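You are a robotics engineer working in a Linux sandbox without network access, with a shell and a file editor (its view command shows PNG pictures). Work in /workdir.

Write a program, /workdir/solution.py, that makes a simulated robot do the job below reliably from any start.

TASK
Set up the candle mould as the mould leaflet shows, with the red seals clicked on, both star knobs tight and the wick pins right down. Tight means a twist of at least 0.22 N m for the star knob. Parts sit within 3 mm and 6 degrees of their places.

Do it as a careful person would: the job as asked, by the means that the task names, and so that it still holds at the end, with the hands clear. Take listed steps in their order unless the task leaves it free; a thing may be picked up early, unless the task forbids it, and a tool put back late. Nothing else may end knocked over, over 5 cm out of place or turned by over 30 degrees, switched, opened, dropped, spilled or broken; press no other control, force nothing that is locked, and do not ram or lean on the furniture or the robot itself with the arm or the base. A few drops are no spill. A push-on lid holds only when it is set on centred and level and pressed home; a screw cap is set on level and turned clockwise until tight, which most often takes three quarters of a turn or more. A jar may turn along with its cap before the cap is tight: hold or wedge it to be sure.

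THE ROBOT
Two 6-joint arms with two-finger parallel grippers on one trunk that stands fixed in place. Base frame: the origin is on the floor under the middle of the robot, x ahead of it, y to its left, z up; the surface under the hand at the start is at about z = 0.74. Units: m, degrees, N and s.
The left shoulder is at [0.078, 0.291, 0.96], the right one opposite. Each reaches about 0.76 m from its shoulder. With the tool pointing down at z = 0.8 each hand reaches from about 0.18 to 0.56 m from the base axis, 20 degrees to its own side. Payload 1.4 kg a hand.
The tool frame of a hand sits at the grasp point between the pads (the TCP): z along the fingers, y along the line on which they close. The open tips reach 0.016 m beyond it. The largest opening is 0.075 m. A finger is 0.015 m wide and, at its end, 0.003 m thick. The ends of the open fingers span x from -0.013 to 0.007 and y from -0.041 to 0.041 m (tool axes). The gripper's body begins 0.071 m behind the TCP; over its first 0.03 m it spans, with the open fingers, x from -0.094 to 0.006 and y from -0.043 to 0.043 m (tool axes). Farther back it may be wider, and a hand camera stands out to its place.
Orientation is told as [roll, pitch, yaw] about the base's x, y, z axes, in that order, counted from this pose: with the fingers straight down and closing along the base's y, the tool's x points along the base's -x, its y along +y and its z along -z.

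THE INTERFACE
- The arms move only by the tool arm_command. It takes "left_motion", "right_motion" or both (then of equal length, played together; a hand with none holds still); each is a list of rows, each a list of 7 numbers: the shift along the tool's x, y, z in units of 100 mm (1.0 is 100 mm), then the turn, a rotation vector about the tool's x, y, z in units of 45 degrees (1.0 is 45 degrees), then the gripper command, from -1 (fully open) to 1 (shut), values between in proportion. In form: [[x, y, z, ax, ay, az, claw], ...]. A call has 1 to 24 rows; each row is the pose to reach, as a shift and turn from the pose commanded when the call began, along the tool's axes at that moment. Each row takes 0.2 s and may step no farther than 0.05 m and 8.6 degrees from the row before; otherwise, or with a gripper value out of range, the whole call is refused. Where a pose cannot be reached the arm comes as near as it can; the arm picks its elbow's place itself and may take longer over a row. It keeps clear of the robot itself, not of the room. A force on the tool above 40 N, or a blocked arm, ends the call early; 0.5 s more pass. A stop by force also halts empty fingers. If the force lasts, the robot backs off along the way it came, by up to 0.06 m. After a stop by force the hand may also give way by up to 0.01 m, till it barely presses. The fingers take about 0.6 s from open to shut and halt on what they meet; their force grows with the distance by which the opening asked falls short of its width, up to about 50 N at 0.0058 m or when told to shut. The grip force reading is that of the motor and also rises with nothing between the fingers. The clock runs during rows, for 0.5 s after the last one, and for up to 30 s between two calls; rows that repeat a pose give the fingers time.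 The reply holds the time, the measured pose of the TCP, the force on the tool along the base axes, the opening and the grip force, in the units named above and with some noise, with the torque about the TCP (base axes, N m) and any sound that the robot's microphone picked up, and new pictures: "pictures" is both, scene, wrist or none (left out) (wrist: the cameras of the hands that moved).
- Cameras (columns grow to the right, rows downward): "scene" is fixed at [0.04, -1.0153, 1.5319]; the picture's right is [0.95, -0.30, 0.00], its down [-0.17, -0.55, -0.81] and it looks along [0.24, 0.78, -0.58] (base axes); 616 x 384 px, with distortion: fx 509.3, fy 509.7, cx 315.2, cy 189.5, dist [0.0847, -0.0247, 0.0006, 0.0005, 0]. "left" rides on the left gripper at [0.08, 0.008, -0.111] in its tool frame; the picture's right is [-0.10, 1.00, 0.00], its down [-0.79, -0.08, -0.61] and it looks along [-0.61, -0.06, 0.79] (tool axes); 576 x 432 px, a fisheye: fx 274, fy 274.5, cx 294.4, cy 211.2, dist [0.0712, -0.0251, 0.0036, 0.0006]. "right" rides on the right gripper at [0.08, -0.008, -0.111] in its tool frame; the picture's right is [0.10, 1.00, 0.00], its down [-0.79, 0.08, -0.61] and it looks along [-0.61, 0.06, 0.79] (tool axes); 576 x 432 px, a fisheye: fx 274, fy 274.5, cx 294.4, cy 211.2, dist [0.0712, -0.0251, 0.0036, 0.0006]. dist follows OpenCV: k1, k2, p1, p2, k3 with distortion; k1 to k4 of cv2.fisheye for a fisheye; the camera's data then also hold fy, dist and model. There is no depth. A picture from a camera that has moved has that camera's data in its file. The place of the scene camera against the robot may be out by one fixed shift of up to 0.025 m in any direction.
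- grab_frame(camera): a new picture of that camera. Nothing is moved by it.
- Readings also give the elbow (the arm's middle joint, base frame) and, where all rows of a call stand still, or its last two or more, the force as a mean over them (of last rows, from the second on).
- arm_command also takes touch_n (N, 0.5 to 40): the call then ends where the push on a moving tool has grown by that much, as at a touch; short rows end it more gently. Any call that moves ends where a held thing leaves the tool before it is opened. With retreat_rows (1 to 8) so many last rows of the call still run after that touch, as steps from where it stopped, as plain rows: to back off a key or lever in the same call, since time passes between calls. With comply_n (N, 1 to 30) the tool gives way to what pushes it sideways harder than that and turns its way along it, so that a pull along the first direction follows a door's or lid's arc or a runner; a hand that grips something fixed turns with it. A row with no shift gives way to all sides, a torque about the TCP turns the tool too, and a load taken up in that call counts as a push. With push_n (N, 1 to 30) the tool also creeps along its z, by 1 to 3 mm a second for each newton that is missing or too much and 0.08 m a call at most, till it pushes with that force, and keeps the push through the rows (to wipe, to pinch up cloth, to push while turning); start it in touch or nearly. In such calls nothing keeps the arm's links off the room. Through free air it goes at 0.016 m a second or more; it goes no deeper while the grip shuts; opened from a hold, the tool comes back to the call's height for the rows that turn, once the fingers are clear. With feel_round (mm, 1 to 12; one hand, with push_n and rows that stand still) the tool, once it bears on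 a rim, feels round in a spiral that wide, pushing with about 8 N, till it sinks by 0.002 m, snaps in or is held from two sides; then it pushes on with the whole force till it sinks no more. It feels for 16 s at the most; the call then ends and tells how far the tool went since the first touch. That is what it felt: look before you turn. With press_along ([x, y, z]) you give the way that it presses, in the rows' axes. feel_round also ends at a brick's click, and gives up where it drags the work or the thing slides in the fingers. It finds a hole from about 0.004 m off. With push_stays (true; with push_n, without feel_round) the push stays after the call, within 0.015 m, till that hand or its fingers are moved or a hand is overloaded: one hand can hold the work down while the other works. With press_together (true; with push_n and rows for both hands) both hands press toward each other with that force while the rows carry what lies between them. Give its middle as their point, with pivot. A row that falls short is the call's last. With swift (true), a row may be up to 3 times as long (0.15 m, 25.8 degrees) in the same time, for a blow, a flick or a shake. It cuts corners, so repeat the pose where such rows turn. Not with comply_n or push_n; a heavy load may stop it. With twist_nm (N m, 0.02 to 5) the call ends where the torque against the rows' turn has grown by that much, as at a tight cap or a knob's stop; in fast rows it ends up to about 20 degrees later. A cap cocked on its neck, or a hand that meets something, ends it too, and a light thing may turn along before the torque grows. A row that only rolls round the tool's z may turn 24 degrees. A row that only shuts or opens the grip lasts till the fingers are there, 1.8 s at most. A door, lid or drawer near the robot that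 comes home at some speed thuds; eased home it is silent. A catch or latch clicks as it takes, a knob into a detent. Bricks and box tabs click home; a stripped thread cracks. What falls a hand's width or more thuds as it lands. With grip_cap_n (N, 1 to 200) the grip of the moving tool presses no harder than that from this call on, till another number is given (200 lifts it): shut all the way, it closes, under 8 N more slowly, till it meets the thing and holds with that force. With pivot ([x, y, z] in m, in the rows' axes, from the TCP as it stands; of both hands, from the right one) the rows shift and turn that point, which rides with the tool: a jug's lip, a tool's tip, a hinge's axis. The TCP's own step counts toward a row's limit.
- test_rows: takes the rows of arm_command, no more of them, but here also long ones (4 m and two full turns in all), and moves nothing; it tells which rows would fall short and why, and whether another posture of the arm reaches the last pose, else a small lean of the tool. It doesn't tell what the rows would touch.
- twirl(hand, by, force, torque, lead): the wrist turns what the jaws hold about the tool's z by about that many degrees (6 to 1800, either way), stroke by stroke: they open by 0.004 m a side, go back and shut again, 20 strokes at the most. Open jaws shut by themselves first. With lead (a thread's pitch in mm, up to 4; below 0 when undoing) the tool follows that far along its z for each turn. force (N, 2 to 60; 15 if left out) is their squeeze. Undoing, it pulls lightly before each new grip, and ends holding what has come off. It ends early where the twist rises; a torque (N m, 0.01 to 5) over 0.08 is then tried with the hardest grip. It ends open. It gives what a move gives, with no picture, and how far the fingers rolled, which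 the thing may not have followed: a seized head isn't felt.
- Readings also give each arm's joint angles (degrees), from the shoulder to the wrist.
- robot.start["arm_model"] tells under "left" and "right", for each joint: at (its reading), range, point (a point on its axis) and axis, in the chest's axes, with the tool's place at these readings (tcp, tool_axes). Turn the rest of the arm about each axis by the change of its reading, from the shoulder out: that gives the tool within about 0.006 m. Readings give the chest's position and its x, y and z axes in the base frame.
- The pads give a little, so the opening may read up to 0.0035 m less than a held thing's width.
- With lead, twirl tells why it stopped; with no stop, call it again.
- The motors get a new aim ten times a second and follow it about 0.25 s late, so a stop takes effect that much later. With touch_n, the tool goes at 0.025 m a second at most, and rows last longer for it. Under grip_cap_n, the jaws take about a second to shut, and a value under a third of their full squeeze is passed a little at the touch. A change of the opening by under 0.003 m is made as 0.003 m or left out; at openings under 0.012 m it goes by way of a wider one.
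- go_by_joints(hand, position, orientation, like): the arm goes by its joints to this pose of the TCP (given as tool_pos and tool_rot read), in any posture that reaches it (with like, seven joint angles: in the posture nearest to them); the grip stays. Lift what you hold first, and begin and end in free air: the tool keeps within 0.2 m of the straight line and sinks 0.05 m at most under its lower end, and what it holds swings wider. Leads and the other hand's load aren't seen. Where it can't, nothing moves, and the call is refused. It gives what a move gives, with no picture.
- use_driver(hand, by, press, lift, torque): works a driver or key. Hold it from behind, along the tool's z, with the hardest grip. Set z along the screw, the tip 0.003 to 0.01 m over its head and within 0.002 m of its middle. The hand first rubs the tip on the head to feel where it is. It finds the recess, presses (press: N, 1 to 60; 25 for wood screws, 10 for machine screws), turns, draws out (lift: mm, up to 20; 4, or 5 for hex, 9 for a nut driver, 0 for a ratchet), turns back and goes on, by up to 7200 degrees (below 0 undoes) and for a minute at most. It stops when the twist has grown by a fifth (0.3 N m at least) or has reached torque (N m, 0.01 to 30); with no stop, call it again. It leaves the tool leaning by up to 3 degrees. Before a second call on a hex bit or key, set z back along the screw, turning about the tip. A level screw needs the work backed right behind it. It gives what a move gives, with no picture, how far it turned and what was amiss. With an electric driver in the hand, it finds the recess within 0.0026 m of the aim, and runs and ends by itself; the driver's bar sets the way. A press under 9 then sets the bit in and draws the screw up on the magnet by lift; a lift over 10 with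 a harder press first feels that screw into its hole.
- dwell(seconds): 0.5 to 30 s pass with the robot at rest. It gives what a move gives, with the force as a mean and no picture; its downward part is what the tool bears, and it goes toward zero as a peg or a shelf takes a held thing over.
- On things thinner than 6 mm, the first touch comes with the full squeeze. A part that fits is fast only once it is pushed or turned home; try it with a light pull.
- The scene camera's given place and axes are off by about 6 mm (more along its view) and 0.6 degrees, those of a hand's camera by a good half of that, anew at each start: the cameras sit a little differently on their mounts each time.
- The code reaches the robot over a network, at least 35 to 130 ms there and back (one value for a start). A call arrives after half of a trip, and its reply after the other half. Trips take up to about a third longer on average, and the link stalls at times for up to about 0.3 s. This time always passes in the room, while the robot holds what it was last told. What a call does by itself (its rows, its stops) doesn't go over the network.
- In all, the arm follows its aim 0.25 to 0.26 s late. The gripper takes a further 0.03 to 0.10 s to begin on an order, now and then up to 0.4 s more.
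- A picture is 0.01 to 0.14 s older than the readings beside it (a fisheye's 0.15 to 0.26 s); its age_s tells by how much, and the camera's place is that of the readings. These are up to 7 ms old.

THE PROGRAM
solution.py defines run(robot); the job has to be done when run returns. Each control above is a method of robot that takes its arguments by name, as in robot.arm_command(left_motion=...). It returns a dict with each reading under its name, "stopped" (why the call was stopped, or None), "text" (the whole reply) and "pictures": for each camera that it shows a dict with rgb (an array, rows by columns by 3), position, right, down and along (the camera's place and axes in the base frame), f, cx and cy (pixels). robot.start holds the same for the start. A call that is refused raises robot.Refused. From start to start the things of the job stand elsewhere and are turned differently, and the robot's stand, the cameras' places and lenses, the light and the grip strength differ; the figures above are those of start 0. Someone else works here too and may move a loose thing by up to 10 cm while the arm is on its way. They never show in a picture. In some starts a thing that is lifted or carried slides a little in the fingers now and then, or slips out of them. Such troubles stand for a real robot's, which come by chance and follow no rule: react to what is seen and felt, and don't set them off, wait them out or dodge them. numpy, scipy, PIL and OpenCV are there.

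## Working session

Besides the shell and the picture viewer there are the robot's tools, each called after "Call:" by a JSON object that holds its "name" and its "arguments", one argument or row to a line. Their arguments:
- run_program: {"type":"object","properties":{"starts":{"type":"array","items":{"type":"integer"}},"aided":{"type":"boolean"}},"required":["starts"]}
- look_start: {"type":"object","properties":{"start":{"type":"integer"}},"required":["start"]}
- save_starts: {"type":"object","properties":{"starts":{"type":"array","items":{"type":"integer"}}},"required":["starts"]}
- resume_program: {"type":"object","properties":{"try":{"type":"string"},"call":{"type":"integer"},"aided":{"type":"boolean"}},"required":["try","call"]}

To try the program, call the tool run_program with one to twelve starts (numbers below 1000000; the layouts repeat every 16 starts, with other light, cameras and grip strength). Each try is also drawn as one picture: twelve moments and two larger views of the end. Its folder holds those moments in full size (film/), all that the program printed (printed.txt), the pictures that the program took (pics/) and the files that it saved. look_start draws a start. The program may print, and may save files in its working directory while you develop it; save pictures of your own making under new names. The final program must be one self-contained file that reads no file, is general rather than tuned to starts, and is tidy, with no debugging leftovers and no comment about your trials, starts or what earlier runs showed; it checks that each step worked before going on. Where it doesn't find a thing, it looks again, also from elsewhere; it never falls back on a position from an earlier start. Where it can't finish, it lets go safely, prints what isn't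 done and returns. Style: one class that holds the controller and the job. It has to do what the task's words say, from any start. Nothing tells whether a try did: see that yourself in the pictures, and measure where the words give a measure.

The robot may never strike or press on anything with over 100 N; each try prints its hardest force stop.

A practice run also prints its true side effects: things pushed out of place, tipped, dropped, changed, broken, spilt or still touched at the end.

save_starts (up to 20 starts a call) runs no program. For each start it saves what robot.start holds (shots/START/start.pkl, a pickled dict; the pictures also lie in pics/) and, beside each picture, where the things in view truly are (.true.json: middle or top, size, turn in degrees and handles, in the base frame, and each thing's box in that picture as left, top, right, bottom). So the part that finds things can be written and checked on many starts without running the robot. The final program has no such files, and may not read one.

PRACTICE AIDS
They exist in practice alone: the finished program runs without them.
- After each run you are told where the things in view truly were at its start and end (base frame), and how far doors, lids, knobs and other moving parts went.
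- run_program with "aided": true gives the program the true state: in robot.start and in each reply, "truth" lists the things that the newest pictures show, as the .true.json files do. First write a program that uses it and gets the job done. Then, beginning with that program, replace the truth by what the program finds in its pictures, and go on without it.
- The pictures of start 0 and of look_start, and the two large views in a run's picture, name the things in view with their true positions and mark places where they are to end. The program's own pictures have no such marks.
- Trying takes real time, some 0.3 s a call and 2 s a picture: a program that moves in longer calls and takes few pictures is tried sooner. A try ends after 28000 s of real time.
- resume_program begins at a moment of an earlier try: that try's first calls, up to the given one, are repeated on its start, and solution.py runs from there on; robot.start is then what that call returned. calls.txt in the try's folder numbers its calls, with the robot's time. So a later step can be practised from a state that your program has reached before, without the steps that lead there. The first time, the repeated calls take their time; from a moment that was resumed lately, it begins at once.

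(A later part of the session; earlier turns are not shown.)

```bash
cd /workdir && cat src/b_shapes.py
```

```text
# ---------------------------------------------------------------- the parts

# Each part's origin is under its middle; z is up and y runs along it.
STUDS = (30 * MM, -30 * MM)
POSTS = (93 * MM, -93 * MM)
BASE_TOP = 13 * MM
STUD_TOP = 18.7 * MM
SHOULDER = 93.6 * MM
THREAD_TOP = 109.5 * MM
PILOT_TOP = 133 * MM
PLATE_FLOOR = 5 * MM


def base_edges(eye):
    cue = (BLUE + DARK) / 2
    edges = [outline(eye, rectangle(40.5 * MM, 110.3 * MM, 12.2 * MM, cue), rectangle(39.8 * MM, 109.9 * MM, 3.1 * MM, cue),
                     rectangle(39 * MM, 109.2 * MM, 12.8 * MM, LIGHT))]
    edges += [ring(y, STUD_TOP, 5.8 * MM, LIGHT) for y in STUDS]
    for y in POSTS:
        edges += [flanks(eye, y, BASE_TOP, SHOULDER, 6.3 * MM, 6.3 * MM, ANY), ring(y, SHOULDER, 6.2 * MM, LIGHT),
                  flanks(eye, y, SHOULDER, THREAD_TOP, 2.6 * MM, 2.6 * MM, ANY, 2 * MM),
                  flanks(eye, y, THREAD_TOP, PILOT_TOP - 3 * MM, 2.1 * MM, 2.1 * MM, ANY, 2 * MM)]
    return np.vstack(edges)


def seal_edges(eye):
    return np.vstack([outline(eye, ring(0, 18.7 * MM, 20.55 * MM, RED), ring(0, 0.6 * MM, 20.75 * MM, RED)),
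                      flanks(eye, 0, 2 * MM, 17 * MM, 20.75 * MM, 20.75 * MM, RED), ring(0, 9.2 * MM, 1.7 * MM, DARK)])


def tube_edges(eye):
    return np.vstack([ring(0, 80 * MM, 25 * MM, LIGHT), ring(0, 80 * MM, 21.8 * MM, DARK),
                      flanks(eye, 0, 10 * MM, 78 * MM, 25 * MM, 25 * MM, ANY)])


def plate_edges(eye):
    cue = (RED + YELLOW) / 2
    floor, foot = (rectangle(29 * MM, 106 * MM, z, cue) for z in (PLATE_FLOOR, 0))
    ends = np.abs(floor[:, 1]) > 59 * MM
    rim = rectangle(29 * MM, 58.4 * MM, 14 * MM, cue)
    edges = [outline(eye, np.vstack([floor[ends], rim[np.abs(rim[:, 4]) > 0.5]]), foot),
             rectangle(29 * MM, 58.4 * MM, 14 * MM, ANY)[np.abs(rim[:, 3]) > 0.5]]
    edges += [ring(y, PLATE_FLOOR, 20 * MM, ANY) for y in STUDS]
    edges += [ring(y, PLATE_FLOOR, 3.5 * MM, ANY, 1 * MM) for y in POSTS]
    return np.vstack(edges)


def knob_edges(eye):
    top, foot = (ring(0, z, 16.75 * MM, DARK, 1.5 * MM, 6, 1.28 * MM) for z in (19.8 * MM, 7.8 * MM))
    top[facing(top, eye) > 0, 6:] = ANY
    return np.vstack([top, foot[facing(foot, eye) > 0], ring(0, 19.8 * MM, 3.2 * MM, DARK, 1 * MM)])


def bar_edges(eye):
    top, foot = rectangle(9 * MM, 106 * MM, 12 * MM, (RED + LIGHT) / 2), rectangle(9 * MM, 106 * MM, 0, RED)
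    edges = [outline(eye, top, foot, rectangle(9 * MM, 106 * MM, 12 * MM, LIGHT))]
    edges += [ring(y, 12 * MM, 1.9 * MM, DARK, 0.8 * MM) for y in STUDS]
    edges += [ring(y, 12 * MM, 2.7 * MM, ANY, 0.8 * MM) for y in POSTS]
    return np.vstack(edges)


def pin_edges(eye):
    top, foot = (ring(0, z, 6.8 * MM, YELLOW, 1.2 * MM) for z in (129.5 * MM, 113 * MM))
    return np.vstack([outline(eye, top, foot), flanks(eye, 0, 113 * MM, 129 * MM, 6.8 * MM, 6.8 * MM, YELLOW, 1.5 * MM),
                      flanks(eye, 0, 2 * MM, 113 * MM, 1.45 * MM, 1.45 * MM, ANY)])


def stand_edges(eye):
    top, foot = (rectangle(22.5 * MM, 45 * MM, z, RED) for z in (45 * MM, 0))
    return outline(eye, top, foot, rectangle(22.5 * MM, 45 * MM, 45 * MM, LIGHT))


def surface(solids, step=5 * MM):
    """Points all over the faces of the solids."""
    points = []
    for body in solids:
        for corners in body.corners[ConvexHull(body.corners).simplices]:
            n = int(np.linalg.norm(corners - np.roll(corners, 1, 0), axis=1).max() / step) + 1
            points.append(np.array([(i, j, n - i - j) for i in range(n + 1) for j in range(n + 1 - i)]) / n @ corners)
    points = np.vstack(points)
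    return points[np.unique((points / step).round(), axis=0, return_index=True)[1]]


def kind(name, edges, solids, face, colour, tolerance, symmetry, blur=0.5):
    """A kind of part. It is searched for by its top face: half width, half length (0 if round), height.

    Its colour there is the brightness and the ratios of red and of blue to green, against the mat's.
    """
    return Record(name=name, edges=edges, solids=solids, points=surface(solids), face=np.array(face) * MM,
                  colour=np.log(colour), tolerance=np.array(tolerance), symmetry=symmetry, blur=blur)


def handling(shape, width, low, squeeze, rise, ys, z, gap):
    """How a part is gripped (its width, the height of the fingertips on it, the force), how far it is
    lifted straight, where it belongs on the mould, and how far above that it is lined up."""
    vars(shape).update(width=width * MM, low=low * MM, squeeze=squeeze, rise=rise * MM, gap=gap * MM,
                       places=[flat(0, y, z * MM) for y in ys])


BASE = kind("mould base", base_edges,
            [block(-39.5 * MM, 39.5 * MM, -109.5 * MM, 109.5 * MM, 3 * MM, 12.5 * MM)]
            + [column(y, 0, STUD_TOP, 5.7 * MM) for y in STUDS]
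            + [column(y, 0, z, r * MM) for y in POSTS for z, r in ((SHOULDER, 6.3), (THREAD_TOP, 2.9), (PILOT_TOP, 2.2))],
            (40, 110, 12), (0.8, 1.06, 1.43), (0.5, 0.08, 0.1), 2)
SEAL = kind("seal", seal_edges, [column(0, 0, 9 * MM, 21 * MM)], (20, 0, 19), (0.44, 3.05, 1.03), (0.6, 0.25, 0.15), 24)
TUBE = kind("tube", tube_edges, [column(0, 0, 80 * MM, 25 * MM)], (20, 0, 80), (0.28, 1.07, 1.07), (0.35, 0.15, 0.2), 24)
PLATE = kind("pouring plate", plate_edges,
             [block(-29 * MM, 29 * MM, -106 * MM, 106 * MM, 0, PLATE_FLOOR)]
             + [block(x * MM, (x + 2.6) * MM, -58.5 * MM, 58.4 * MM, 0, 14 * MM) for x in (-29, 26.4)]
             + [block(-29 * MM, 29 * MM, y * MM, (y + 2.6) * MM, 0, 14 * MM) for y in (-58.4, 55.8)],
             (29, 106, 6), (0.8, 1.85, 0.76), (0.8, 0.2, 0.14), 2)
KNOB = kind("star knob", knob_edges, [column(0, 8 * MM, 20 * MM, 15.5 * MM), column(0, 0, 8 * MM, 7 * MM)],
            (15, 0, 18), (0.45, 1.19, 1.24), (0.55, 0.1, 0.12), 6)
BAR = kind("wick bar", bar_edges, [block(-9 * MM, 9 * MM, -106 * MM, 106 * MM, 0, 12 * MM)],
           (9, 106, 12), (1.25, 1.39, 0.92), (0.35, 0.1, 0.1), 2)
PIN = kind("wick pin", pin_edges, [column(0, 0, 113 * MM, 1.45 * MM), column(0, 113 * MM, 130 * MM, 6.8 * MM)],
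           (7, 0, 128), (0.95, 1.5, 0.47), (0.6, 0.16, 0.3), 24)
STAND = kind("pin block", stand_edges, [block(-22.5 * MM, 22.5 * MM, -45 * MM, 45 * MM, 0, 45 * MM)],
             (22.5, 45, 45), (0.75, 1.72, 0.86), (0.6, 0.12, 0.12), 2)

handling(SEAL, width=42, low=5, squeeze=20, rise=20, ys=STUDS, z=13, gap=12)
handling(TUBE, width=50, low=60, squeeze=40, rise=20, ys=STUDS, z=13, gap=26)
handling(PLATE, width=58, low=3, squeeze=60, rise=30, ys=[0], z=94, gap=44)
handling(KNOB, width=34, low=6, squeeze=40, rise=20, ys=POSTS, z=99, gap=38)
handling(BAR, width=18, low=2.5, squeeze=60, rise=25, ys=[0], z=118.5, gap=20)
handling(PIN, width=14, low=115, squeeze=40, rise=45, ys=STUDS, z=17.5, gap=118)


# ---------------------------------------------------------------- searching the table

CELL = 2 * MM
WORK_AREA = np.array([-0.30, 0.26, -0.46, 0.46])
MATS = (((1, 1, 1), (0.9, 0.09, 0.12)), ((0.7, 0.95, 1.55), (0.9, 0.15, 0.2)))


def open_sight(view):
    """A mask of the pixels that the hand and the lens's rim leave free."""
    pixels = np.stack(np.meshgrid(np.arange(1.5, view.colour.shape[1], 4), np.arange(1.5, view.colour.shape[0], 4)), -1)
    to_tool = inverse(view.tool) @ view.camera
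    far = apply(to_tool, rays(view, pixels).reshape(-1, 3))
    covered = hidden(far, to_tool[:3, 3], hand_solids(view.width), 3 * MM).reshape(pixels.shape[:2])
    free = (in_picture(view, pixels) & ~covered).astype(np.float32)
    return cv2.resize(free, view.colour.shape[1::-1], interpolation=cv2.INTER_NEAREST)


def likeness(view, colour, tolerance):
    logs = np.log(np.maximum(view.colour, 0.02))
    features = logs[..., [1, 0, 2]] - logs[..., 1:2] * np.float32((0, 1, 1))
    return np.exp(-0.5 * (((features - colour) / tolerance) ** 2).sum(-1) ** 2 / 3).astype(np.float32)


def table_grid(area, z):
    x, y = np.meshgrid(np.arange(area[0], area[1], CELL), np.arange(area[2], area[3], CELL), indexing="ij")
    return np.stack([x, y, np.full_like(x, z)], -1)


def chart(views, grid, colour, tolerance):
    """How like the colour the grid's points look, as a mean over the views that see them from above."""
    total, weights = 0.0, 0.005
    for view in views:
        pixels = project(view, apply(inverse(view.camera), grid)).astype(np.float32)
        offset = view.camera[:3, 3] - grid
        steep = np.clip(offset[..., 2] / np.linalg.norm(offset, axis=-1) - 0.4, 0, 1)
        weight = cv2.remap(open_sight(view), pixels, None, cv2.INTER_NEAREST) * steep ** 2
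        total = total + weight * cv2.remap(likeness(view, colour, tolerance), pixels, None, cv2.INTER_LINEAR)
        weights = weights + weight
    return np.float32(total / weights)


def find_clutter(views, parts):
    """Points on whatever else stands around the mats; it is taken to rise as steeply as the leaflet."""
    grid = table_grid(WORK_AREA + (-0.1, 0.15, -0.1, 0.1), 0)
    taken = np.uint8(sum(chart(views, grid, np.log(colour), tolerance) for colour, tolerance in MATS) < 0.2)
    for part in parts:
        local = np.abs(apply(inverse(part.pose), grid)[..., :2])
        taken[(local < np.abs(part.shape.points[:, :2]).max(0) + 10 * MM).all(-1)] = 0
    taken = cv2.morphologyEx(taken, cv2.MORPH_OPEN, cv2.getStructuringElement(cv2.MORPH_ELLIPSE, (25, 25)))
    grid[..., 2] = np.minimum(22 * MM + 1.4 * CELL * cv2.distanceTransform(taken, cv2.DIST_L2, 3), 0.28)
    return grid[::4, ::4][taken[::4, ::4] > 0]


def search(views, shape, area, count):
    """Places in the area (x from, x to, y from, y to) that look like the shape's top face, the best first."""
    half_x, half_y, z = shape.face
    grid = table_grid(area, z)
    like = chart(views, grid, shape.colour, shape.tolerance)
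    size = int((np.hypot(half_x, half_y) + 10 * MM) / CELL)
    x, y = np.mgrid[-size:size + 1, -size:size + 1] * CELL
    yaws, scores = np.arange(-90, 90, 3 if half_y else 180) * DEG, []
    for yaw in yaws:
        across, along = np.abs(x * np.cos(yaw) + y * np.sin(yaw)), np.abs(y * np.cos(yaw) - x * np.sin(yaw))
        outside = np.maximum(across - half_x, along - half_y) if half_y else np.hypot(x, y) - half_x
        inner, band = outside < 0, (outside > 3 * MM) & (outside < 9 * MM)
        scores.append(cv2.filter2D(like, -1, inner / inner.sum() - band / band.sum(), borderType=cv2.BORDER_CONSTANT))
    best, places = np.max(scores, 0), []
    while len(places) < count and best.max() > 0.15:
        i, j = np.unravel_index(best.argmax(), best.shape)
        places.append((best[i, j], flat(*grid[i, j, :2], 0, yaws[np.argmax([s[i, j] for s in scores])])))
        best[np.linalg.norm(grid - grid[i, j], axis=-1) < max(1.8 * half_x, 0.4 * half_y, 15 * MM)] = 0
    return places


# ---------------------------------------------------------------- arm calibration

# Unknowns of an arm: the place of the robot against the mould, joint offsets, the place of the hand.
ARM_PRIOR = np.r_[0.1, 0.1, 0.015, 1 * DEG, 1 * DEG, 10 * DEG, np.array([1, 0.5, 0.8, 2.5, 1.5, 2.5]) * DEG,
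                  spread(0.8, 1.5, 0.3, 0.3)]
ARM_SCATTER = spread(0.25, 0.3, 0.06, 0.06)
JOINT_PLAY = 0.1 * DEG
JOINT_SOFTNESS = np.array([0, 0.045, 0.03, 0.37, 0.8, 0]) * DEG
ROUGH_MOULD = pose((0.435, -0.15, TABLE_Z))


def sag(hand, q):
    """How far the joints give under the arm's weight; the sums are masses times lever arms."""
    side, pitch = SIDE[hand], turn((q[1] + q[2] + q[3] - np.pi) * Y)
    gripper = turn(side * (q[4] - np.pi / 2) * X) @ turn(side * q[5] * Z) @ (-0.012, 0, -0.047)
    wrist = pitch[0] @ (gripper + (0.0135, 0, -0.104))
    elbow = wrist + turn((q[1] + q[2] - np.pi / 2) * Y)[0] @ (0.5, 0, 0.143)
    torque = 9.81 * np.array([0, elbow + 0.855 * np.sin(q[1]), elbow, wrist, -side * gripper[1] * pitch[0, 0], 0])
    return JOINT_SOFTNESS * torque + JOINT_PLAY * np.tanh(torque / 0.08)


def hand_pose(hand, errors, q):
    """Where the fingers are in the mould's frame, if the joints read q."""
    q = q + errors[6:12]
    return twist(errors[:6]) @ inverse(ROUGH_MOULD) @ forward(hand, q + sag(hand, q)) @ twist(errors[12:])


def hand_angles(hand, errors, T):
    q = joints(hand, ROUGH_MOULD @ inverse(twist(errors[:6])) @ T @ inverse(twist(errors[12:])))
    return q - sag(hand, q) - errors[6:12]


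def calibrate(hand, errors, eye, sights):
    """The arm's errors that explain best where its camera saw the base: sights of angles, pose and weights."""
    def misfit(values):
        misses = [s.weights @ untwist(s.camera @ inverse(hand_pose(hand, values, s.angles) @ eye)) for s in sights]
        return np.concatenate([miss / (1 + miss @ miss / 20) ** 0.25 for miss in misses] + [values / ARM_PRIOR])
    return least_squares(misfit, errors, x_scale=ARM_PRIOR, max_nfev=8).x


def find_fingertips(views, eye):
    """The camera's true pose on the hand, from where the open fingers' tips show in its pictures."""
    light = np.percentile([view.colour[..., 1] for view in views], 70, axis=0).astype(np.float32)
    tips, pixels = np.array([(0.006, side * 0.0392, TIP) for side in (-1, 1)]), []
    for expected in project(views[0], apply(inverse(eye), tips)):
        grid = expected + np.stack(np.meshgrid(np.arange(-30, 30, 0.25), np.arange(-22, 30, 0.25)), -1)
        patch = sample(light, grid)
        labels = cv2.connectedComponents(np.uint8(patch < np.percentile(patch, (3, 70)).mean()))[1]
        finger = labels == np.bincount(labels[-1], minlength=2)[1:].argmax() + 1
        top = finger.any(1).argmax()
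        pixels.append((grid[top:top + 10][finger[top:top + 10]][:, 0].mean(), grid[top, 0, 1]))

    def misfit(error):
        seen = project(views[0], apply(inverse(eye @ twist(error)), tips))
        return np.r_[(seen - pixels).ravel() / 0.3, error / spread(2.5, 2.5, 0.35, 0.35)]
    return eye @ twist(least_squares(misfit, np.zeros(6), x_scale=MM).x)
```

```bash
cd /workdir && sed -n 1,420p src/c_job.py
```

```text
# ---------------------------------------------------------------- the controller and the job

SAFE_HEIGHT = 0.155
RETRIES = 5
TILTS = range(0, 41, 5)
PAD = np.array([-3 * MM, 0, 10 * MM])
# Places to look at, from the base (ahead, toward the arm's own side), and the hand's turn for each.
SURVEY = ((0, 0, 0), (0, -0.03, -70), (0.08, 0.08, -30), (0.02, 0.2, -65), (0.1, 0.27, 0), (-0.04, 0.34, -30),
          (-0.14, 0.22, 10), (-0.14, 0.02, 0), (0, 0.03, 70))


def grasp(shape, tilt):
    """The tool's pose on a part: the pads on its axis, across its width, the tips at the shape's `low`."""
    axes = pointing(90 * DEG if shape.symmetry == 2 else 0, tilt)
    height = shape.low + (TIP - PAD[2]) * np.cos(tilt) + (0.0055 - PAD[0]) * np.sin(tilt)
    return pose(height * Z - axes @ PAD, axes)


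def upright(T):
    return flat(*T[:2, 3], 6 * MM if T[2, 3] > 3 * MM else 0, heading(T))


def opening(shape):
    return min(shape.width + 18 * MM, OPEN)


class CandleMould:
    """Drives the two arms and builds the mould. A step that goes wrong raises RuntimeError."""

    def __init__(self, robot):
        self.robot, self.now = robot, robot.start
        self.parts = [Record(shape=BASE, pose=np.eye(4), loose=False)]
        self.clutter = np.zeros((0, 3))
        self.arms = {}
        for hand in SIDE:
            mount = inverse(self.reading(hand)) @ make_view(self.now["pictures"][hand], hand, OPEN).read
            self.arms[hand] = Record(aim=self.reading(hand), width=OPEN, mount=mount, eye=mount, errors=np.zeros(18),
                                     sights=[], local=np.eye(4), load=None, held=None, parked=False)

    # ------------------------------------------------------------ where the hands are

    def reading(self, hand):
        turn_read = Rotation.from_euler("xyz", self.now[hand + "_tool_rot"], degrees=True)
        return pose(self.now[hand + "_tool_pos"], turn_read.as_matrix() @ DOWN)

    def tool(self, hand, read=None):
        arm = self.arms[hand]
        return arm.local @ hand_pose(hand, arm.errors, joints(hand, self.reading(hand) if read is None else read))

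    def angles(self, hand, T):
        arm = self.arms[hand]
        return hand_angles(hand, arm.errors, inverse(arm.local) @ T)

    def shoulder(self, hand):
        return apply(twist(self.arms[hand].errors[:6]) @ inverse(ROUGH_MOULD), arm_root(hand))

    # ------------------------------------------------------------ moving

    def command(self, hand, aims, **options):
        """One call with a row for each of the poses, which are as the robot reads them."""
        arm = self.arms[hand]
        claw = float(np.clip(1 - 2 * arm.width / OPEN, -1, 1))
        steps = [untwist(inverse(arm.aim) @ T) for T in aims]
        rows = [[*(step[:3] / 0.1).tolist(), *(step[3:] / (45 * DEG)).tolist(), claw] for step in steps]
        self.now = self.robot.arm_command(**{hand + "_motion": rows}, **options)
        arm.aim, arm.parked = aims[-1], False
        if self.now["stopped"] or "push_n" in options or self.lag(hand) > 12 * MM:
            arm.aim = self.reading(hand)
        return not self.now["stopped"]

    def lag(self, hand):
        return np.linalg.norm((self.reading(hand) - self.arms[hand].aim)[:3, 3])

    def move(self, hand, path, step=35 * MM, **options):
        """Follow the poses; False if the robot stopped on the way."""
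        aims = [self.arms[hand].aim]
        for T in path:
            start, end = aims[-1], forward(hand, self.angles(hand, T))
            change = untwist(inverse(start) @ end)
            count = int(max(np.linalg.norm(change[:3]) / step, np.linalg.norm(change[3:]) / (8 * DEG))) + 1
            aims += [blend(start, end, (i + 1) / count) for i in range(count)]
        return all(self.command(hand, aims[i:i + 24], **options) for i in range(1, len(aims), 24))

    def go(self, hand, *path, **options):
        if not self.move(hand, path, **options):
            raise RuntimeError(f"the {hand} arm was stopped: {self.now['stopped']}")

    def catch_up(self, hand):
        """In free air, take most of the joints' lag as lasting, so that the next move makes up for it."""
        arm = self.arms[hand]
        arm.aim = blend(arm.aim, self.reading(hand), 0.6 if self.lag(hand) < 4 * MM else 1)

    def grip(self, hand, width, **options):
        arm = self.arms[hand]
        arm.width = width
        self.command(hand, [arm.aim] * 2, **options)
        return self.now[hand + "_gripper_width"]

    def press(self, hand, force, rows, **options):
        """Press straight down with the force."""
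        along = (self.tool(hand)[:3, :3].T @ -Z).tolist()
        self.command(hand, [self.arms[hand].aim] * rows, push_n=force, press_along=along, **options)

    # ------------------------------------------------------------ planning

    def obstacles(self, without=None):
        carried = [arm.load for arm in self.arms.values()] + [without]
        return np.vstack([self.clutter] + [apply(part.pose, part.shape.points) for part in self.parts
                                           if not any(part is other for other in carried)])

    def bulk(self, width, shape=None, held=None):
        """The solids of a hand and of what it holds, each with its pose on the tool."""
        return [(hand_solids(width) + CAMERA_BODY, np.eye(4))] + ([(shape.solids, held)] if shape else [])

    def lowest(self, T, bulk):
        return min(apply(T @ place, body.corners)[:, 2].min() for solids, place in bulk for body in solids)

    def room(self, T, bulk, points):
        """The distance from the hand to the points that stand higher than its lowest corner."""
        points = points[(points[:, 2] > self.lowest(T, bulk) - MM) & (np.abs(points - T[:3, 3]).max(1) < 0.22)]
        return min(clearance(apply(inverse(T @ place), points), solids) for solids, place in bulk)

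    def leaned(self, hand, T, bulk=None, about=None):
        """T leaned outward as far as the arm needs to reach it, and lifted clear if a bulk is given."""
        about = T[:3, 3] if about is None else about
        axis = np.cross(about - self.shoulder(hand), Z)
        for lean in np.arange(0, 61, 3) * DEG:
            P = turned(T, lean * axis / np.linalg.norm(axis), about)
            if bulk:
                P = shifted(P, max(0, SAFE_HEIGHT - self.lowest(P, bulk)) * Z)
            if slack(self.angles(hand, P)) > min(lean, 3 * DEG):
                return P
        return None

    def ascent(self, hand, T, bulk):
        """The way straight up from T to the height at which the hand travels."""
        climb = SAFE_HEIGHT - self.lowest(T, bulk)
        path = [self.leaned(hand, shifted(T, up * Z)) for up in np.arange(0.03, climb - 0.01, 0.03)]
        return path + [self.leaned(hand, T, bulk)]

    def travel(self, hand, goal):
        """Go up, across and down to the goal, clear of all that is known."""
        arm = self.arms[hand]
        arm.local = np.eye(4)
        self.catch_up(hand)
        bulk = self.bulk(self.now[hand + "_gripper_width"], arm.load and arm.load.shape, arm.held)
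        up, down = ([T for T in self.ascent(hand, end, bulk) if T is not None] or [end] for end in (self.tool(hand), goal))
        start, end = self.angles(hand, up[-1]), self.angles(hand, down[-1])
        count = int(np.abs(end - start).max() / (7 * DEG)) + 1
        across, points = [], self.obstacles()
        for share in np.arange(1, count) / count:
            T = hand_pose(hand, arm.errors, start + share * (end - start))
            choices = (self.leaned(hand, shifted(T, lift * Z), bulk) for lift in np.arange(0, 0.13, 0.02))
            across.append(next((P for P in choices if P is not None and self.room(P, bulk, points) > 15 * MM), T))
        self.go(hand, *up, *across, *down[::-1], goal)

    def make_way(self, hand):
        """Park the other hand at its own side."""
        other = next(name for name in SIDE if name != hand)
        if not self.arms[other].parked:
            self.park(other)

    def park(self, hand):
        outward = SIDE[hand] * 50 * DEG
        rest = pose(arm_root(hand) + turn(outward * Z) @ (0.22, 0, 0.06), pointing(outward, 15 * DEG))
        self.travel(hand, hand_pose(hand, self.arms[hand].errors, joints(hand, rest)))
        self.arms[hand].parked = True

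    def strain(self, hand, poses):
        """How awkward the tool poses are for the arm; inf if one is out of reach."""
        angles = [self.angles(hand, T) for T in poses]
        ease = min(slack(q) for q in angles)
        return max(0, 15 - ease / DEG) ** 2 / 10 + 2 * abs(angles[0][5]) if ease > 0 else np.inf

    def crowding(self, hand, T, shape, points):
        """How tight it is for the open hand at T and on its way up; inf if it would touch something."""
        bulk = self.bulk(opening(shape))
        path = [T, *self.ascent(hand, T, bulk)]
        room = 0 if any(P is None for P in path) else min(self.room(P, bulk, points) for P in path)
        blind = clearance(apply(inverse(T), points), LINE_OF_SIGHT) < 0
        return max(0, 16 - room / MM) ** 2 / 5 + 15 * blind if room > 2.5 * MM else np.inf

    def best_turn(self, hand, part, place, held, seating):
        """Of the part's like turns at the place, the one that suits the hand best, and its cost."""
        shape, points = part.shape, self.obstacles(without=part)
        points = points[np.abs(points - place[:3, 3])[:, :2].max(1) < 0.25]
        screwing = seating and shape is KNOB
        count, options = 24 if screwing else shape.symmetry, []
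        for i in range(count):
            P = place @ flat(0, 0, 0, 2 * np.pi * i / count)
            poses = [P @ flat(0, 0, 0, -a * DEG) @ inverse(held) for a in ((0, 35, 70) if screwing else (0,))]
            up = (shape.gap if seating else shape.rise) * Z
            options.append((self.strain(hand, poses + [shifted(poses[0], up), shifted(poses[-1], up / 3)]), P, poses))
        best = Record(cost=np.inf, pose=None)
        for cost, P, poses in sorted(options, key=lambda option: option[0]):
            if cost < best.cost:
                cost += max(self.crowding(hand, T, shape, points) for T in poses)
                best = Record(cost=cost, pose=P) if cost < best.cost else best
        return best

    def ways(self, part, place, seating=False):
        """For each hand and tilt of the grasp, the best turn of the part at the place."""
        return {(hand, tilt): self.best_turn(hand, part, place, inverse(grasp(part.shape, tilt * DEG)), seating)
                for hand in SIDE for tilt in TILTS}

    def link(self, part, start, goal, end):
        """The best hand and grasp that serve both where the part is and at the goal."""
        cost, hand, tilt = min((start[key].cost + end[key].cost + key[1], *key) for key in start)
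        return Record(cost=cost, hand=hand, held=inverse(grasp(part.shape, tilt * DEG)), part=part,
                      start=start[hand, tilt].pose, goal=goal)

    def plan(self, shape, goals):
        """Which loose part goes next to which goal, and how, so that the rest suit each other too."""
        parts = [part for part in self.parts if part.shape is shape and part.loose]
        starts = [self.ways(part, part.pose) for part in parts]
        ends = [self.ways(parts[0], goal, seating=True) for goal in goals]
        choices = [[self.link(part, start, goals[i], ends[i]) for part, start, i in zip(parts, starts, order)]
                   for order in permutations(range(len(goals)))]
        best = min(choices, key=lambda plans: sum(min(plan.cost, 1000) for plan in plans))
        return min(best, key=lambda plan: plan.cost)

    # ------------------------------------------------------------ looking

    def look(self, hand):
        """A picture from the hand's camera, once the hand is at rest."""
        arm = self.arms[hand]
        self.command(hand, [arm.aim])
        for _ in range(3):
            before = self.reading(hand)
            self.command(hand, [arm.aim], pictures="wrist")
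            if np.linalg.norm((self.reading(hand) - before)[:3, 3]) < 0.7 * MM:
                break
        view = make_view(self.now["pictures"][hand], hand, self.now[hand + "_gripper_width"])
        view.angles = joints(hand, self.reading(hand))
        return self.place_view(view)

    def place_view(self, view):
        arm = self.arms[view.hand]
        view.tool = arm.local @ hand_pose(view.hand, arm.errors, view.angles)
        view.camera = view.tool @ arm.eye
        view.held = [(arm.load.shape.solids, view.tool @ arm.held, 1.5 * MM)] if arm.load else []
        return view

    def blockers(self, without):
        carried = [arm.load for arm in self.arms.values()] + [without]
        return [(part.shape.solids, part.pose, 0.7 * MM) for part in self.parts
                if not any(part is other for other in carried)]

    def learn(self, view, found):
        """Take a sight of the base into the arm's calibration."""
        arm = self.arms[view.hand]
        play = JOINT_PLAY * np.r_[np.cross(self.shoulder(view.hand), Z), Z]
        weights = np.linalg.cholesky(np.linalg.inv(found.covariance + np.diag(ARM_SCATTER ** 2) + np.outer(play, play))).T
        arm.sights.append(Record(angles=view.angles, camera=inverse(found.pose) @ view.camera, weights=weights))
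        arm.errors = calibrate(view.hand, arm.errors, arm.eye, arm.sights)

    def take_bearing(self, view):
        """Correct the hand's pose, for the work at this spot, by the base as the view shows it."""
        arm = self.arms[view.hand]
        arm.local = np.eye(4)
        found = fit([self.place_view(view)], BASE, np.eye(4), spread(1, 1, 0.25, 0.25), reaches=(6, 4, 3, 2, 1.5),
                    others=self.blockers(self.parts[0]))
        if found.score > 0.5 and found.seen > 60:
            self.learn(view, found)
            arm.local = arm.sights[-1].camera @ inverse(self.place_view(view).camera)
        self.place_view(view)

    def viewpoint(self, hand, target, swing, height=0.21):
        """A tool pose that shows the target; the hand is turned by swing from the arm's own direction."""
        toward = target - self.shoulder(hand)
        yaw = np.arctan2(toward[1], toward[0]) + swing
        T = pose(target + turn(yaw * Z) @ (-0.02, 0, height), pointing(yaw))
        return self.leaned(hand, T, self.bulk(OPEN), about=target)

    def tour(self, hand):
        """Pictures of the arm's side of the table; those that show the base also calibrate the arm."""
        arm, views = self.arms[hand], []
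        self.make_way(hand)
        self.grip(hand, OPEN)
        for x, y, swing in SURVEY:
            T = self.viewpoint(hand, np.array([x, SIDE[hand] * y, 0]), SIDE[hand] * swing * DEG)
            if T is None:
                continue
            self.travel(hand, T)
            views.append(self.look(hand))
            places = search(views[-1:], BASE, (-0.2, 0.2, -0.3, 0.3), 1) if len(arm.sights) < 3 else [(1, np.eye(4))]
            for _, guess in places:
                found = fit(views[-1:], BASE, guess, spread(12, 12, 3, 3), reaches=(14, 10, 7, 5, 3, 2, 1.5))
                if found.score > 0.6 and found.seen > 200:
                    self.learn(views[-1], found)
        if len(arm.sights) < 4:
            raise RuntimeError(f"the {hand} hand does not see the mould base")
        arm.eye = find_fingertips(views, arm.mount)
        arm.errors = calibrate(hand, arm.errors, arm.eye, arm.sights)
        return [self.place_view(view) for view in views]

    def measure(self, views, shape, guess, sigma, part=None, reaches=(5, 3, 2, 1.5)):
        """Fit a shape to the views that are nearest to the guess."""
        views = sorted(views, key=lambda view: np.linalg.norm(view.camera[:3, 3] - guess[:3, 3]))[:6]
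        turns = (-20, 0, 20) if shape is KNOB and part is None else (0,)
        fits = [fit(views, shape, guess @ flat(0, 0, 0, a * DEG), sigma, None, reaches, self.blockers(part)) for a in turns]
        return max(fits, key=lambda found: found.score)

    def find(self, views, shape, count):
        """Add so many loose parts of a shape to those known, as far as the views show them."""
        if shape is PIN:
            guesses = [part.pose @ flat(0, y * MM, 6 * MM) for part in self.parts if part.shape is STAND for y in (-23.5, 23.5)]
        else:
            guesses = [guess for _, guess in search(views, shape, WORK_AREA, count + 2)]
        fits = [self.measure(views, shape, guess, spread(4, 2, 0.3, 8)) for guess in guesses]
        for found in sorted(fits, key=lambda found: -found.score):
            apart = all(np.linalg.norm((part.pose - found.pose)[:2, 3]) > 18 * MM for part in self.parts)
            if count and apart and found.score > 0.5 and found.seen > 40:
                self.parts.append(Record(shape=shape, pose=found.pose, loose=True))
                count -= 1

    def survey(self):
        views = self.tour("right") + self.tour("left")
        for shape, count in ((STAND, 1), (TUBE, 2), (SEAL, 2), (PLATE, 1), (KNOB, 2), (BAR, 1), (PIN, 2)):
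            self.find(views, shape, count)
        self.clutter = find_clutter(views, self.parts)

    def follow(self, view, part):
        """Measure a loose part anew; False if the view doesn't show it where it was."""
        found = self.measure([view], part.shape, upright(part.pose), spread(3, 1, 0.3, 4), part, (10, 7, 5, 3, 2, 1.5))
        if found.score > 0.45:
            part.pose = found.pose
        return found.score > 0.45

    def seek(self, hand, part):
        """Look for a part that has left its place, from several sides."""
        self.parts = [other for other in self.parts if other is not part]
        count, views = len(self.parts), []
        for swing in (0, -55, 55):
            T = self.viewpoint(hand, part.pose[:3, 3] * (1, 1, 0), swing * DEG)
            if T is not None:
                self.travel(hand, T)
                views.append(self.look(hand))
                if len(views) > 1:
                    self.find(views, part.shape, 1)
            if len(self.parts) > count:
                return
        raise RuntimeError(f"the {part.shape.name} is not to be found")

    # ------------------------------------------------------------ taking and bringing

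    def measure_load(self, view):
        """Measure how the part sits in the fingers."""
        arm = self.arms[view.hand]
        view.held = []
        sigma = np.array([1.5 * MM, 0.6 * MM, 1.5 * MM, 0.7 * DEG, 2 * DEG, 1 * DEG])
        found = fit([view], arm.load.shape, view.tool @ arm.held, sigma, view.tool @ pose(PAD), (10, 7, 5, 3, 2, 1.5),
                    self.blockers(None))
        if found.score < 0.25:
            raise RuntimeError(f"the {arm.load.shape.name} does not show in the fingers")
        arm.held = inverse(view.tool) @ found.pose
        self.place_view(view)

    def take(self, plan):
        """Pick the part up as planned."""
        hand, arm, part, shape = plan.hand, self.arms[plan.hand], plan.part, plan.part.shape
        part.pose = plan.start
        self.make_way(hand)
        self.grip(hand, opening(shape))
        above = (shape.face[2] - shape.low + 12 * MM) * Z
        self.travel(hand, self.ascent(hand, part.pose @ inverse(plan.held), self.bulk(arm.width))[-1])
        for height in (above, above):
            if not self.follow(self.look(hand), part):
                self.seek(hand, part)
                raise RuntimeError(f"the {shape.name} has been moved")
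            T = upright(part.pose) @ inverse(plan.held)
            self.catch_up(hand)
            self.go(hand, *self.descent(hand, shifted(T, height)), step=20 * MM)
        self.go(hand, shifted(T, 4 * MM * Z), step=5 * MM, touch_n=12)
        self.catch_up(hand)
        self.go(hand, T, step=2 * MM)
        width = self.grip(hand, 0, grip_cap_n=shape.squeeze)
        if abs(width + 1.5 * MM - shape.width) > 5 * MM:
            raise RuntimeError(f"the fingers missed the {shape.name}")
        arm.load, arm.held = part, inverse(self.tool(hand)) @ upright(part.pose)
        self.go(hand, shifted(T, shape.rise * Z), step=6 * MM)
        self.measure_load(self.look(hand))

    def descent(self, hand, T):
        """The way straight down to T from the hand's height."""
        arm = self.arms[hand]
        path = self.ascent(hand, T, self.bulk(arm.width))[::-1]
        return [P for P in path if P is not None and P[2, 3] < self.tool(hand)[2, 3] - 10 * MM] + [T]

    def bring(self, hand, goal):
        """Hold the part over its goal, lined up; gives the goal as the part is turned."""
        arm = self.arms[hand]
        goal = self.best_turn(hand, arm.load, goal, arm.held, True).pose
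        if goal is None:
            raise RuntimeError(f"the {arm.load.shape.name} sits too far askew in the fingers")
        above = shifted(goal, arm.load.shape.gap * Z)
        self.travel(hand, above @ inverse(arm.held))
        self.line_up(hand, above)
        return goal

    def line_up(self, hand, place):
        """Look and correct till the held part is at the place."""
        arm = self.arms[hand]
        for _ in range(5):
            view = self.look(hand)
            self.measure_load(view)
            self.take_bearing(view)
            miss = untwist(inverse(place) @ view.tool @ arm.held)
            if np.linalg.norm(miss[:2]) < 0.7 * MM and abs(miss[2]) < 2.5 * MM and np.abs(miss[3:]).max() < 0.5 * DEG:
                break
            self.catch_up(hand)
            self.go(hand, place @ inverse(arm.held))

    def load_pose(self, hand):
        return self.tool(hand) @ self.arms[hand].held

    def lower(self, hand, place, force, step=3 * MM):
        """Lower the held part to the place, or till it meets the force; gives how far above the place it is."""
```

```bash
cd /workdir && sed -n 420,530p src/c_job.py; cat build.sh; ls dev runs; cat dev/harness.py; cat dev/extra.py; cat tl.sh; cat dev/ed.py
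```

```text
        """Lower the held part to the place, or till it meets the force; gives how far above the place it is."""
        self.move(hand, [place @ inverse(self.arms[hand].held)], step=step, touch_n=force)
        return (self.load_pose(hand) - place)[2, 3]

    def release(self, hand):
        """Let go without pressing, and rise till the fingers are clear of the part."""
        arm = self.arms[hand]
        for _ in range(6):
            force = self.now[hand + "_wrist_force"][2]
            if force > 8:
                self.command(hand, [shifted(arm.aim, (force - 4) / 2 * MM * Z)])
        part = arm.load
        part.pose, arm.load = self.load_pose(hand), None
        self.grip(hand, opening(part.shape))
        self.go(hand, shifted(self.tool(hand), (part.shape.face[2] - part.shape.low + 16 * MM) * Z), step=10 * MM)
        arm.aim = self.reading(hand)
        return part

    def check(self, hand, part, goal):
        """See that the part sits at its goal."""
        view = self.look(hand)
        self.take_bearing(view)
        found = fit([view], part.shape, goal, spread(1.5, 2, 2, 2), reaches=(8, 5, 3, 2, 1.5), others=self.blockers(part))
        part.pose, part.loose = found.pose, False

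    # ------------------------------------------------------------ the steps

    def fit_seal(self, hand, goal):
        self.lower(hand, shifted(goal, -3 * MM * Z), 5)
        self.press(hand, 27, 12)

    def fit_tube(self, hand, goal):
        self.lower(hand, shifted(goal, -3 * MM * Z), 6)
        self.press(hand, 10, 6)

    def fit_plate(self, hand, goal):
        self.lower(hand, shifted(goal, -3 * MM * Z), 6)
        self.press(hand, 6, 6)

    def sweep(self, hand, goal):
        """The tool poses round the post, in clockwise order, through which the hand can turn a knob."""
        arm, points = self.arms[hand], self.obstacles()
        bulk, poses = self.bulk(opening(KNOB)), {}
        for way in (-1, 1):
            for i in range(20):
                T = goal @ flat(0, 0, 0, -way * i * 7.5 * DEG) @ inverse(arm.held)
                if i and (self.strain(hand, [T, shifted(T, 10 * MM * Z)]) > 20 or self.room(T, bulk, points) < 4 * MM):
                    break
                poses[way * i] = T
        return poses

    def fit_knob(self, hand, goal):
        arm = self.arms[hand]
        self.lower(hand, goal, 5)
        poses = self.sweep(hand, goal)
        last = max(poses)
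        first, at = max(min(poses), last - 22), 0
        for stroke in range(30):
            up = (self.tool(hand) - poses[at])[2, 3] * Z
            arc = [shifted(poses[i], up) for i in range(at + 1, last + 1)]
            if not self.move(hand, arc, twist_nm=0.2, push_n=3):
                break
            self.grip(hand, 46 * MM)
            self.go(hand, *[shifted(poses[i], up) for i in range(last - 1, first - 1, -1)])
            self.grip(hand, 0, grip_cap_n=20)
            at = first
        self.look(hand)
        self.grip(hand, 0, grip_cap_n=60)
        for _ in range(3):
            T = self.tool(hand)
            self.move(hand, [turned(T, -a * DEG * Z, goal[:3, 3]) for a in range(1, 20)], twist_nm=0.3)
            self.now = self.robot.dwell(seconds=1)
        raise SystemError

    def vacant(self, shape):
        seated = [part.pose for part in self.parts if part.shape is shape and not part.loose]
        return [place for place in shape.places if all(abs(T[1, 3] - place[1, 3]) > 20 * MM for T in seated)]

    def install(self, shape, seat):
        """Put the parts of one kind in their places."""
        for _ in range(len(shape.places) + RETRIES):
            goals = self.vacant(shape)
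            if not goals:
                return
            try:
                plan = self.plan(shape, goals)
                if plan.cost == np.inf:
                    raise SystemError(f"no hand can bring the {shape.name} to its place")
                self.take(plan)
                goal = self.bring(plan.hand, plan.goal)
                seat(plan.hand, goal)
                self.check(plan.hand, self.release(plan.hand), goal)
            except RuntimeError as trouble:
                if "moved" not in str(trouble):
                    raise

    def run(self):
        self.survey()
        for shape, seat in ((SEAL, self.fit_seal), (TUBE, self.fit_tube), (PLATE, self.fit_plate), (KNOB, self.fit_knob)):
            self.install(shape, seat)
        for hand in SIDE:
            self.park(hand)


def run(robot):
    CandleMould(robot).run()
#!/bin/bash
# build.sh            -> solution.py with harness;  build.sh RUN CALL -> with replay;  build.sh final -> clean
cd /workdir
cat src/a_geo.py src/b_shapes.py src/c_job.py > solution.py
[ "$1" = final ] && exit 0
cat dev/harness.py >> solution.py
[ -n "$1" ] && echo "REPLAY = ('$1', $2)" >> solution.py
[ -f dev/extra.py ] && cat dev/extra.py >> solution.py
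python3 -c "import ast;ast.parse(open('solution.py').read())"
dev:
c1.pkl
c1.py
c2.py
c3.pkl
c3.py
c4.py
c_job_v1.py
cmd.py
col.py
dims.py
e1.py
e2.py
ed.py
extra.py
feas.py
g0.py
g1.py
harness.py
kin0.py
lay.py
m1.pkl
m1.py
m2.py
m3.py
rp.py
s1.py
t1.pkl
t1.py
t2.py
t3.py
t4.py
t5.py
t6.pkl
t6.py
t7.py
xlib.py

runs:
002_start4
003_start0
004_start0
004_start4
004_start7
004_start9
005_start0
006_start0
007_start0
008_start0
009_start0
010_start0
011_start0
012_start0


# ================= dev harness (never part of the final file)
import pickle as _pk, os as _os, traceback as _tb, time as _time
REPLAY = None
_LOG, _TXT, _FITS, _JOB = [], [], [], []
def _say(*a): _TXT.append(' '.join(str(x) for x in a))
def _f(a, k=1, n=1): return '[' + ' '.join(f'{x*k:.{n}f}' for x in np.ravel(a)) + ']'
def _six(T): u = untwist(T); return _f(u[:3], 1e3) + _f(u[3:], 1 / DEG)
def _load(folder):
    L = _pk.load(open(folder + '/log.pkl', 'rb'))
    for n, k, o in L:
        for c, p in (o.get('pictures') or {}).items():
            if 'png' in p: p['rgb'] = cv2.imdecode(p['png'], 1)
    return L
_STATES = {}
def _shapes(): return {s.name: s for s in (BASE, SEAL, TUBE, PLATE, KNOB, BAR, PIN, STAND)}
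class _P(_pk.Pickler):
    def persistent_id(s, o): return o.name if isinstance(o, Record) and hasattr(o, 'edges') else None
class _U(_pk.Unpickler):
    def persistent_load(s, n): return _shapes()[n]
import io as _io
def _snap(j):
    b = _io.BytesIO(); _P(b).dump({k: v for k, v in vars(j).items() if k not in ('robot', 'now')}); _STATES[len(_LOG) - 1] = b.getvalue(); _say('   SNAP', len(_LOG) - 1)
def _restore(j, folder, n): vars(j).update(_U(_io.BytesIO(_pk.load(open(f'/workdir/runs/{folder}/states.pkl', 'rb'))[n])).load())
class _Done(BaseException): pass
class _Robot:
    def __init__(s, robot, old=()):
        s.r, s.old, s.base = robot, list(old), np.zeros(3); s.Refused = getattr(robot, 'Refused', Exception)
        s.start = s.old[0][2] if s.old else robot.start; s.keep('start', {}, s.start)
    def keep(s, name, k, o):
        o2 = dict(o); o2['pictures'] = {}
        for c, p in (o.get('pictures') or {}).items():
            p['n'] = len(_LOG); q = {a: b for a, b in p.items() if a != 'rgb'}
            if s.r is not None and 'png' not in q: q['png'] = cv2.imencode('.png', p['rgb'], [cv2.IMWRITE_PNG_COMPRESSION, 1])[1]
            o2['pictures'][c] = q
        _LOG.append((name, k, o2))
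    def __getattr__(s, name):
        def call(**k):
            i = len(_LOG)
            if i < len(s.old):
                o = s.old[i][2]
                if s.old[i][0] != name: _say('DIVERGED', i, name, s.old[i][0]); raise _Done()
            elif s.r is None: raise _Done()
            else: o = getattr(s.r, name)(**k)
            s.keep(name, k, o)
            h = k.get('hand') or ('left' if 'left_motion' in k else 'right')
            if h + '_tool_pos' in o and _JOB:
                j = _JOB[0]; keep = j.now; j.now = o; T = j.tool(h); a = j.arms[h]; j.now = keep
                extra = [l for l in o['text'].split('\n') if l and not l.startswith(('left_', 'right_', 'chest', 'clock', 'left joints allow', 'right joints allow'))]
                opts = {a: (np.round(b, 2).tolist() if not isinstance(b, str) else b) for a, b in k.items() if 'motion' not in a and a not in ('hand', 'pictures')}
                ry = Rotation.from_matrix(T[:3, :3] @ DOWN).as_euler('ZYX')
                _say(f"#{i} {o['clock']:.0f}s {h[0]} {name[:5]}{len(k.get(h + '_motion', []))}{'P' if o.get('pictures') else ''}", opts or '', _f(T[:3, 3], 1e3), _f(ry, 1 / DEG, 0),
                     ('load' + _six(T @ a.held)) if a.load else '', 'F', _f(o[h + '_wrist_force'], 1, 0), _f(o[h + '_ft_torque'], 1, 2), f"w{o[h + '_gripper_width'] * 1e3:.1f} {o[h + '_finger_force']:.0f}N", o['stopped'] or '', ' | '.join(extra)[:300])
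                if o.get('truth'):
                    for t in o['truth']:
                        if t['name'] == 'mould base': s.base = np.array([*t['centre'][:2], .74])
                    for t in o['truth']:
                        if a.load and a.load.shape.name in t['name'] and np.linalg.norm(np.array(t['centre']) - s.base - T[:3, 3]) < .1:
                            _say('      true', t['name'], _f(np.array(t['centre']) - s.base, 1e3, 0), t['yaw'], t['tilt'], 'foot', round(t['foot_top_z'][0] * 1e3 - 740))
            return o
        return call
_mv, _fit, _run = make_view, fit, run
def make_view(picture, hand, width):
    v = _mv(picture, hand, width); v.n = picture.get('n'); v.rgb = picture['rgb']; return v
def fit(views, shape, guess, sigma, about=None, reaches=(5, 3, 2, 1.5), others=(), start=None):
    r = _fit(views, shape, guess, sigma, about, reaches, others, start)
    _FITS.append(Record(views=[Record(**vars(v)) for v in views], shape=shape, r=r, others=others, guess=guess)) if _KEEP else None
    d = r.pose[:3, 3] - guess[:3, 3]
    _say(f'   fit{len(_FITS) - 1 if _KEEP else ""} {shape.name} v{[v.n for v in views]} s{r.score:.2f}/{r.seen} b{r.blur:.1f}', _six(r.pose), 'd', _f(d, 1e3), _f(untwist(r.pose @ inverse(guess))[3:], 1 / DEG))
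    return r
_KEEP = _TRUTH = False
def _wrap(name):
    f = getattr(CandleMould, name)
    def g(s, *a, **k):
        if name == '__init__': _JOB[:] = []
        else: _say('>>', name, *[x.shape.name if hasattr(x, 'loose') else x.name if hasattr(x, 'name') else x for x in a if isinstance(x, str) or hasattr(x, 'loose') or hasattr(x, 'edges')])
        if name in ('plan', 'fit_knob', 'fit_pin', 'fit_bar'): _snap(s)
        if name == '__init__' and REPLAY:
            s.robot, s.now = a[0], a[0].start; return _JOB.append(s)
        if name == 'survey' and REPLAY:
            _restore(s, *REPLAY); return globals().get('RESUMED', lambda s: 0)(s)
        try: r = f(s, *a, **k)
        except RuntimeError as e: _say('!!', name, e); raise
        if name == '__init__': _JOB.append(s)
        if name == 'plan': _say('   plan', r.hand, f'cost {r.cost:.0f}', 'tilt', 180 - round(slant(r.held) / DEG), 'from', _f(r.part.pose[:2, 3], 1e3, 0), 'to', _f(r.goal[:2, 3], 1e3, 0))
        if name == 'survey':
            for p in s.parts: _say('   part', p.shape.name, _six(p.pose))
            for h, a in s.arms.items(): _say('   arm', h, len(a.sights), _f(a.errors[6:12], 1 / DEG), _f(a.errors[12:15], 1e3), _six(a.eye @ inverse(a.mount)))
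        return r
    setattr(CandleMould, name, g)
for _n in list(vars(CandleMould)):
    if _n in ('__init__', 'survey', 'plan', 'take', 'bring', 'release', 'seek', 'install', 'line_up') or _n.startswith(('fit_', 'tighten', 'recover', 'relay', 'check')): _wrap(_n)
def run(robot):
    t = _time.process_time()
    try:
        if REPLAY:
            _LOG.extend([('old', {}, {})] * REPLAY[1]); _say('RESUME', REPLAY)
        _run(_Robot(robot))
    except _Done: pass
    except Exception: print(_tb.format_exc()[-300:]); _say(_tb.format_exc())
    finally:
        _say('cpu', _time.process_time() - t)
        _pk.dump(_LOG, open('log.pkl', 'wb')); _pk.dump(_STATES, open('states.pkl', 'wb')); open('log.txt', 'w').write('\n'.join(_TXT) + '\n')

def RESUMED(s):
    h='right';s.fit_knob(h,flat(0,-93*MM,99*MM,0))
#!/bin/bash
# tl.sh RUN [from-pattern] [n] : log from the first line matching
awk -v p="${2:->> fit_seal}" 'f||$0~p{f=1;print}' /workdir/runs/$1/log.txt | head -${3:-200} | sed -e 's/arm_c/c/; s/  */ /g; s/mould //' | cut -c1-230
# tiny edit helpers:  from ed import *;  sub('c_job', old, new);  cut('c_job', first_marker, next_marker, new)
import glob
def path(f): return (glob.glob(f'/workdir/src/{f}*.py') or [f'/workdir/dev/{f}.py'])[0]
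def sub(f,old,new):
    s=open(path(f)).read();assert s.count(old)==1,(s.count(old),old);open(path(f),'w').write(s.replace(old,new))
def cut(f,a,b,new):
    s=open(path(f)).read();assert s.count(a)==1,(s.count(a),a);i=s.index(a);j=s.index(b,i+1) if b else len(s);open(path(f),'w').write(s[:i]+new+s[j:])
```

```bash
cd /workdir; ls runs/012_start0; tail -60 runs/012_start0/printed.txt | cut -c1-260
```

```text
calls.txt
film
film.png
log.pkl
log.txt
pics
printed.txt
solution.py
states.pkl
py", line 1252, in RESUMED
    h='right';s.fit_knob(h,flat(0,-93*MM,99*MM,0))
              ~~~~~~~~~~^^^^^^^^^^^^^^^^^^^^^^^^^^
  File "solution.py", line 1227, in g
    try: r = f(s, *a, **k)
             ~^^^^^^^^^^^^
  File "solution.py", line 1111, in fit_knob
    raise SystemError
SystemError
```

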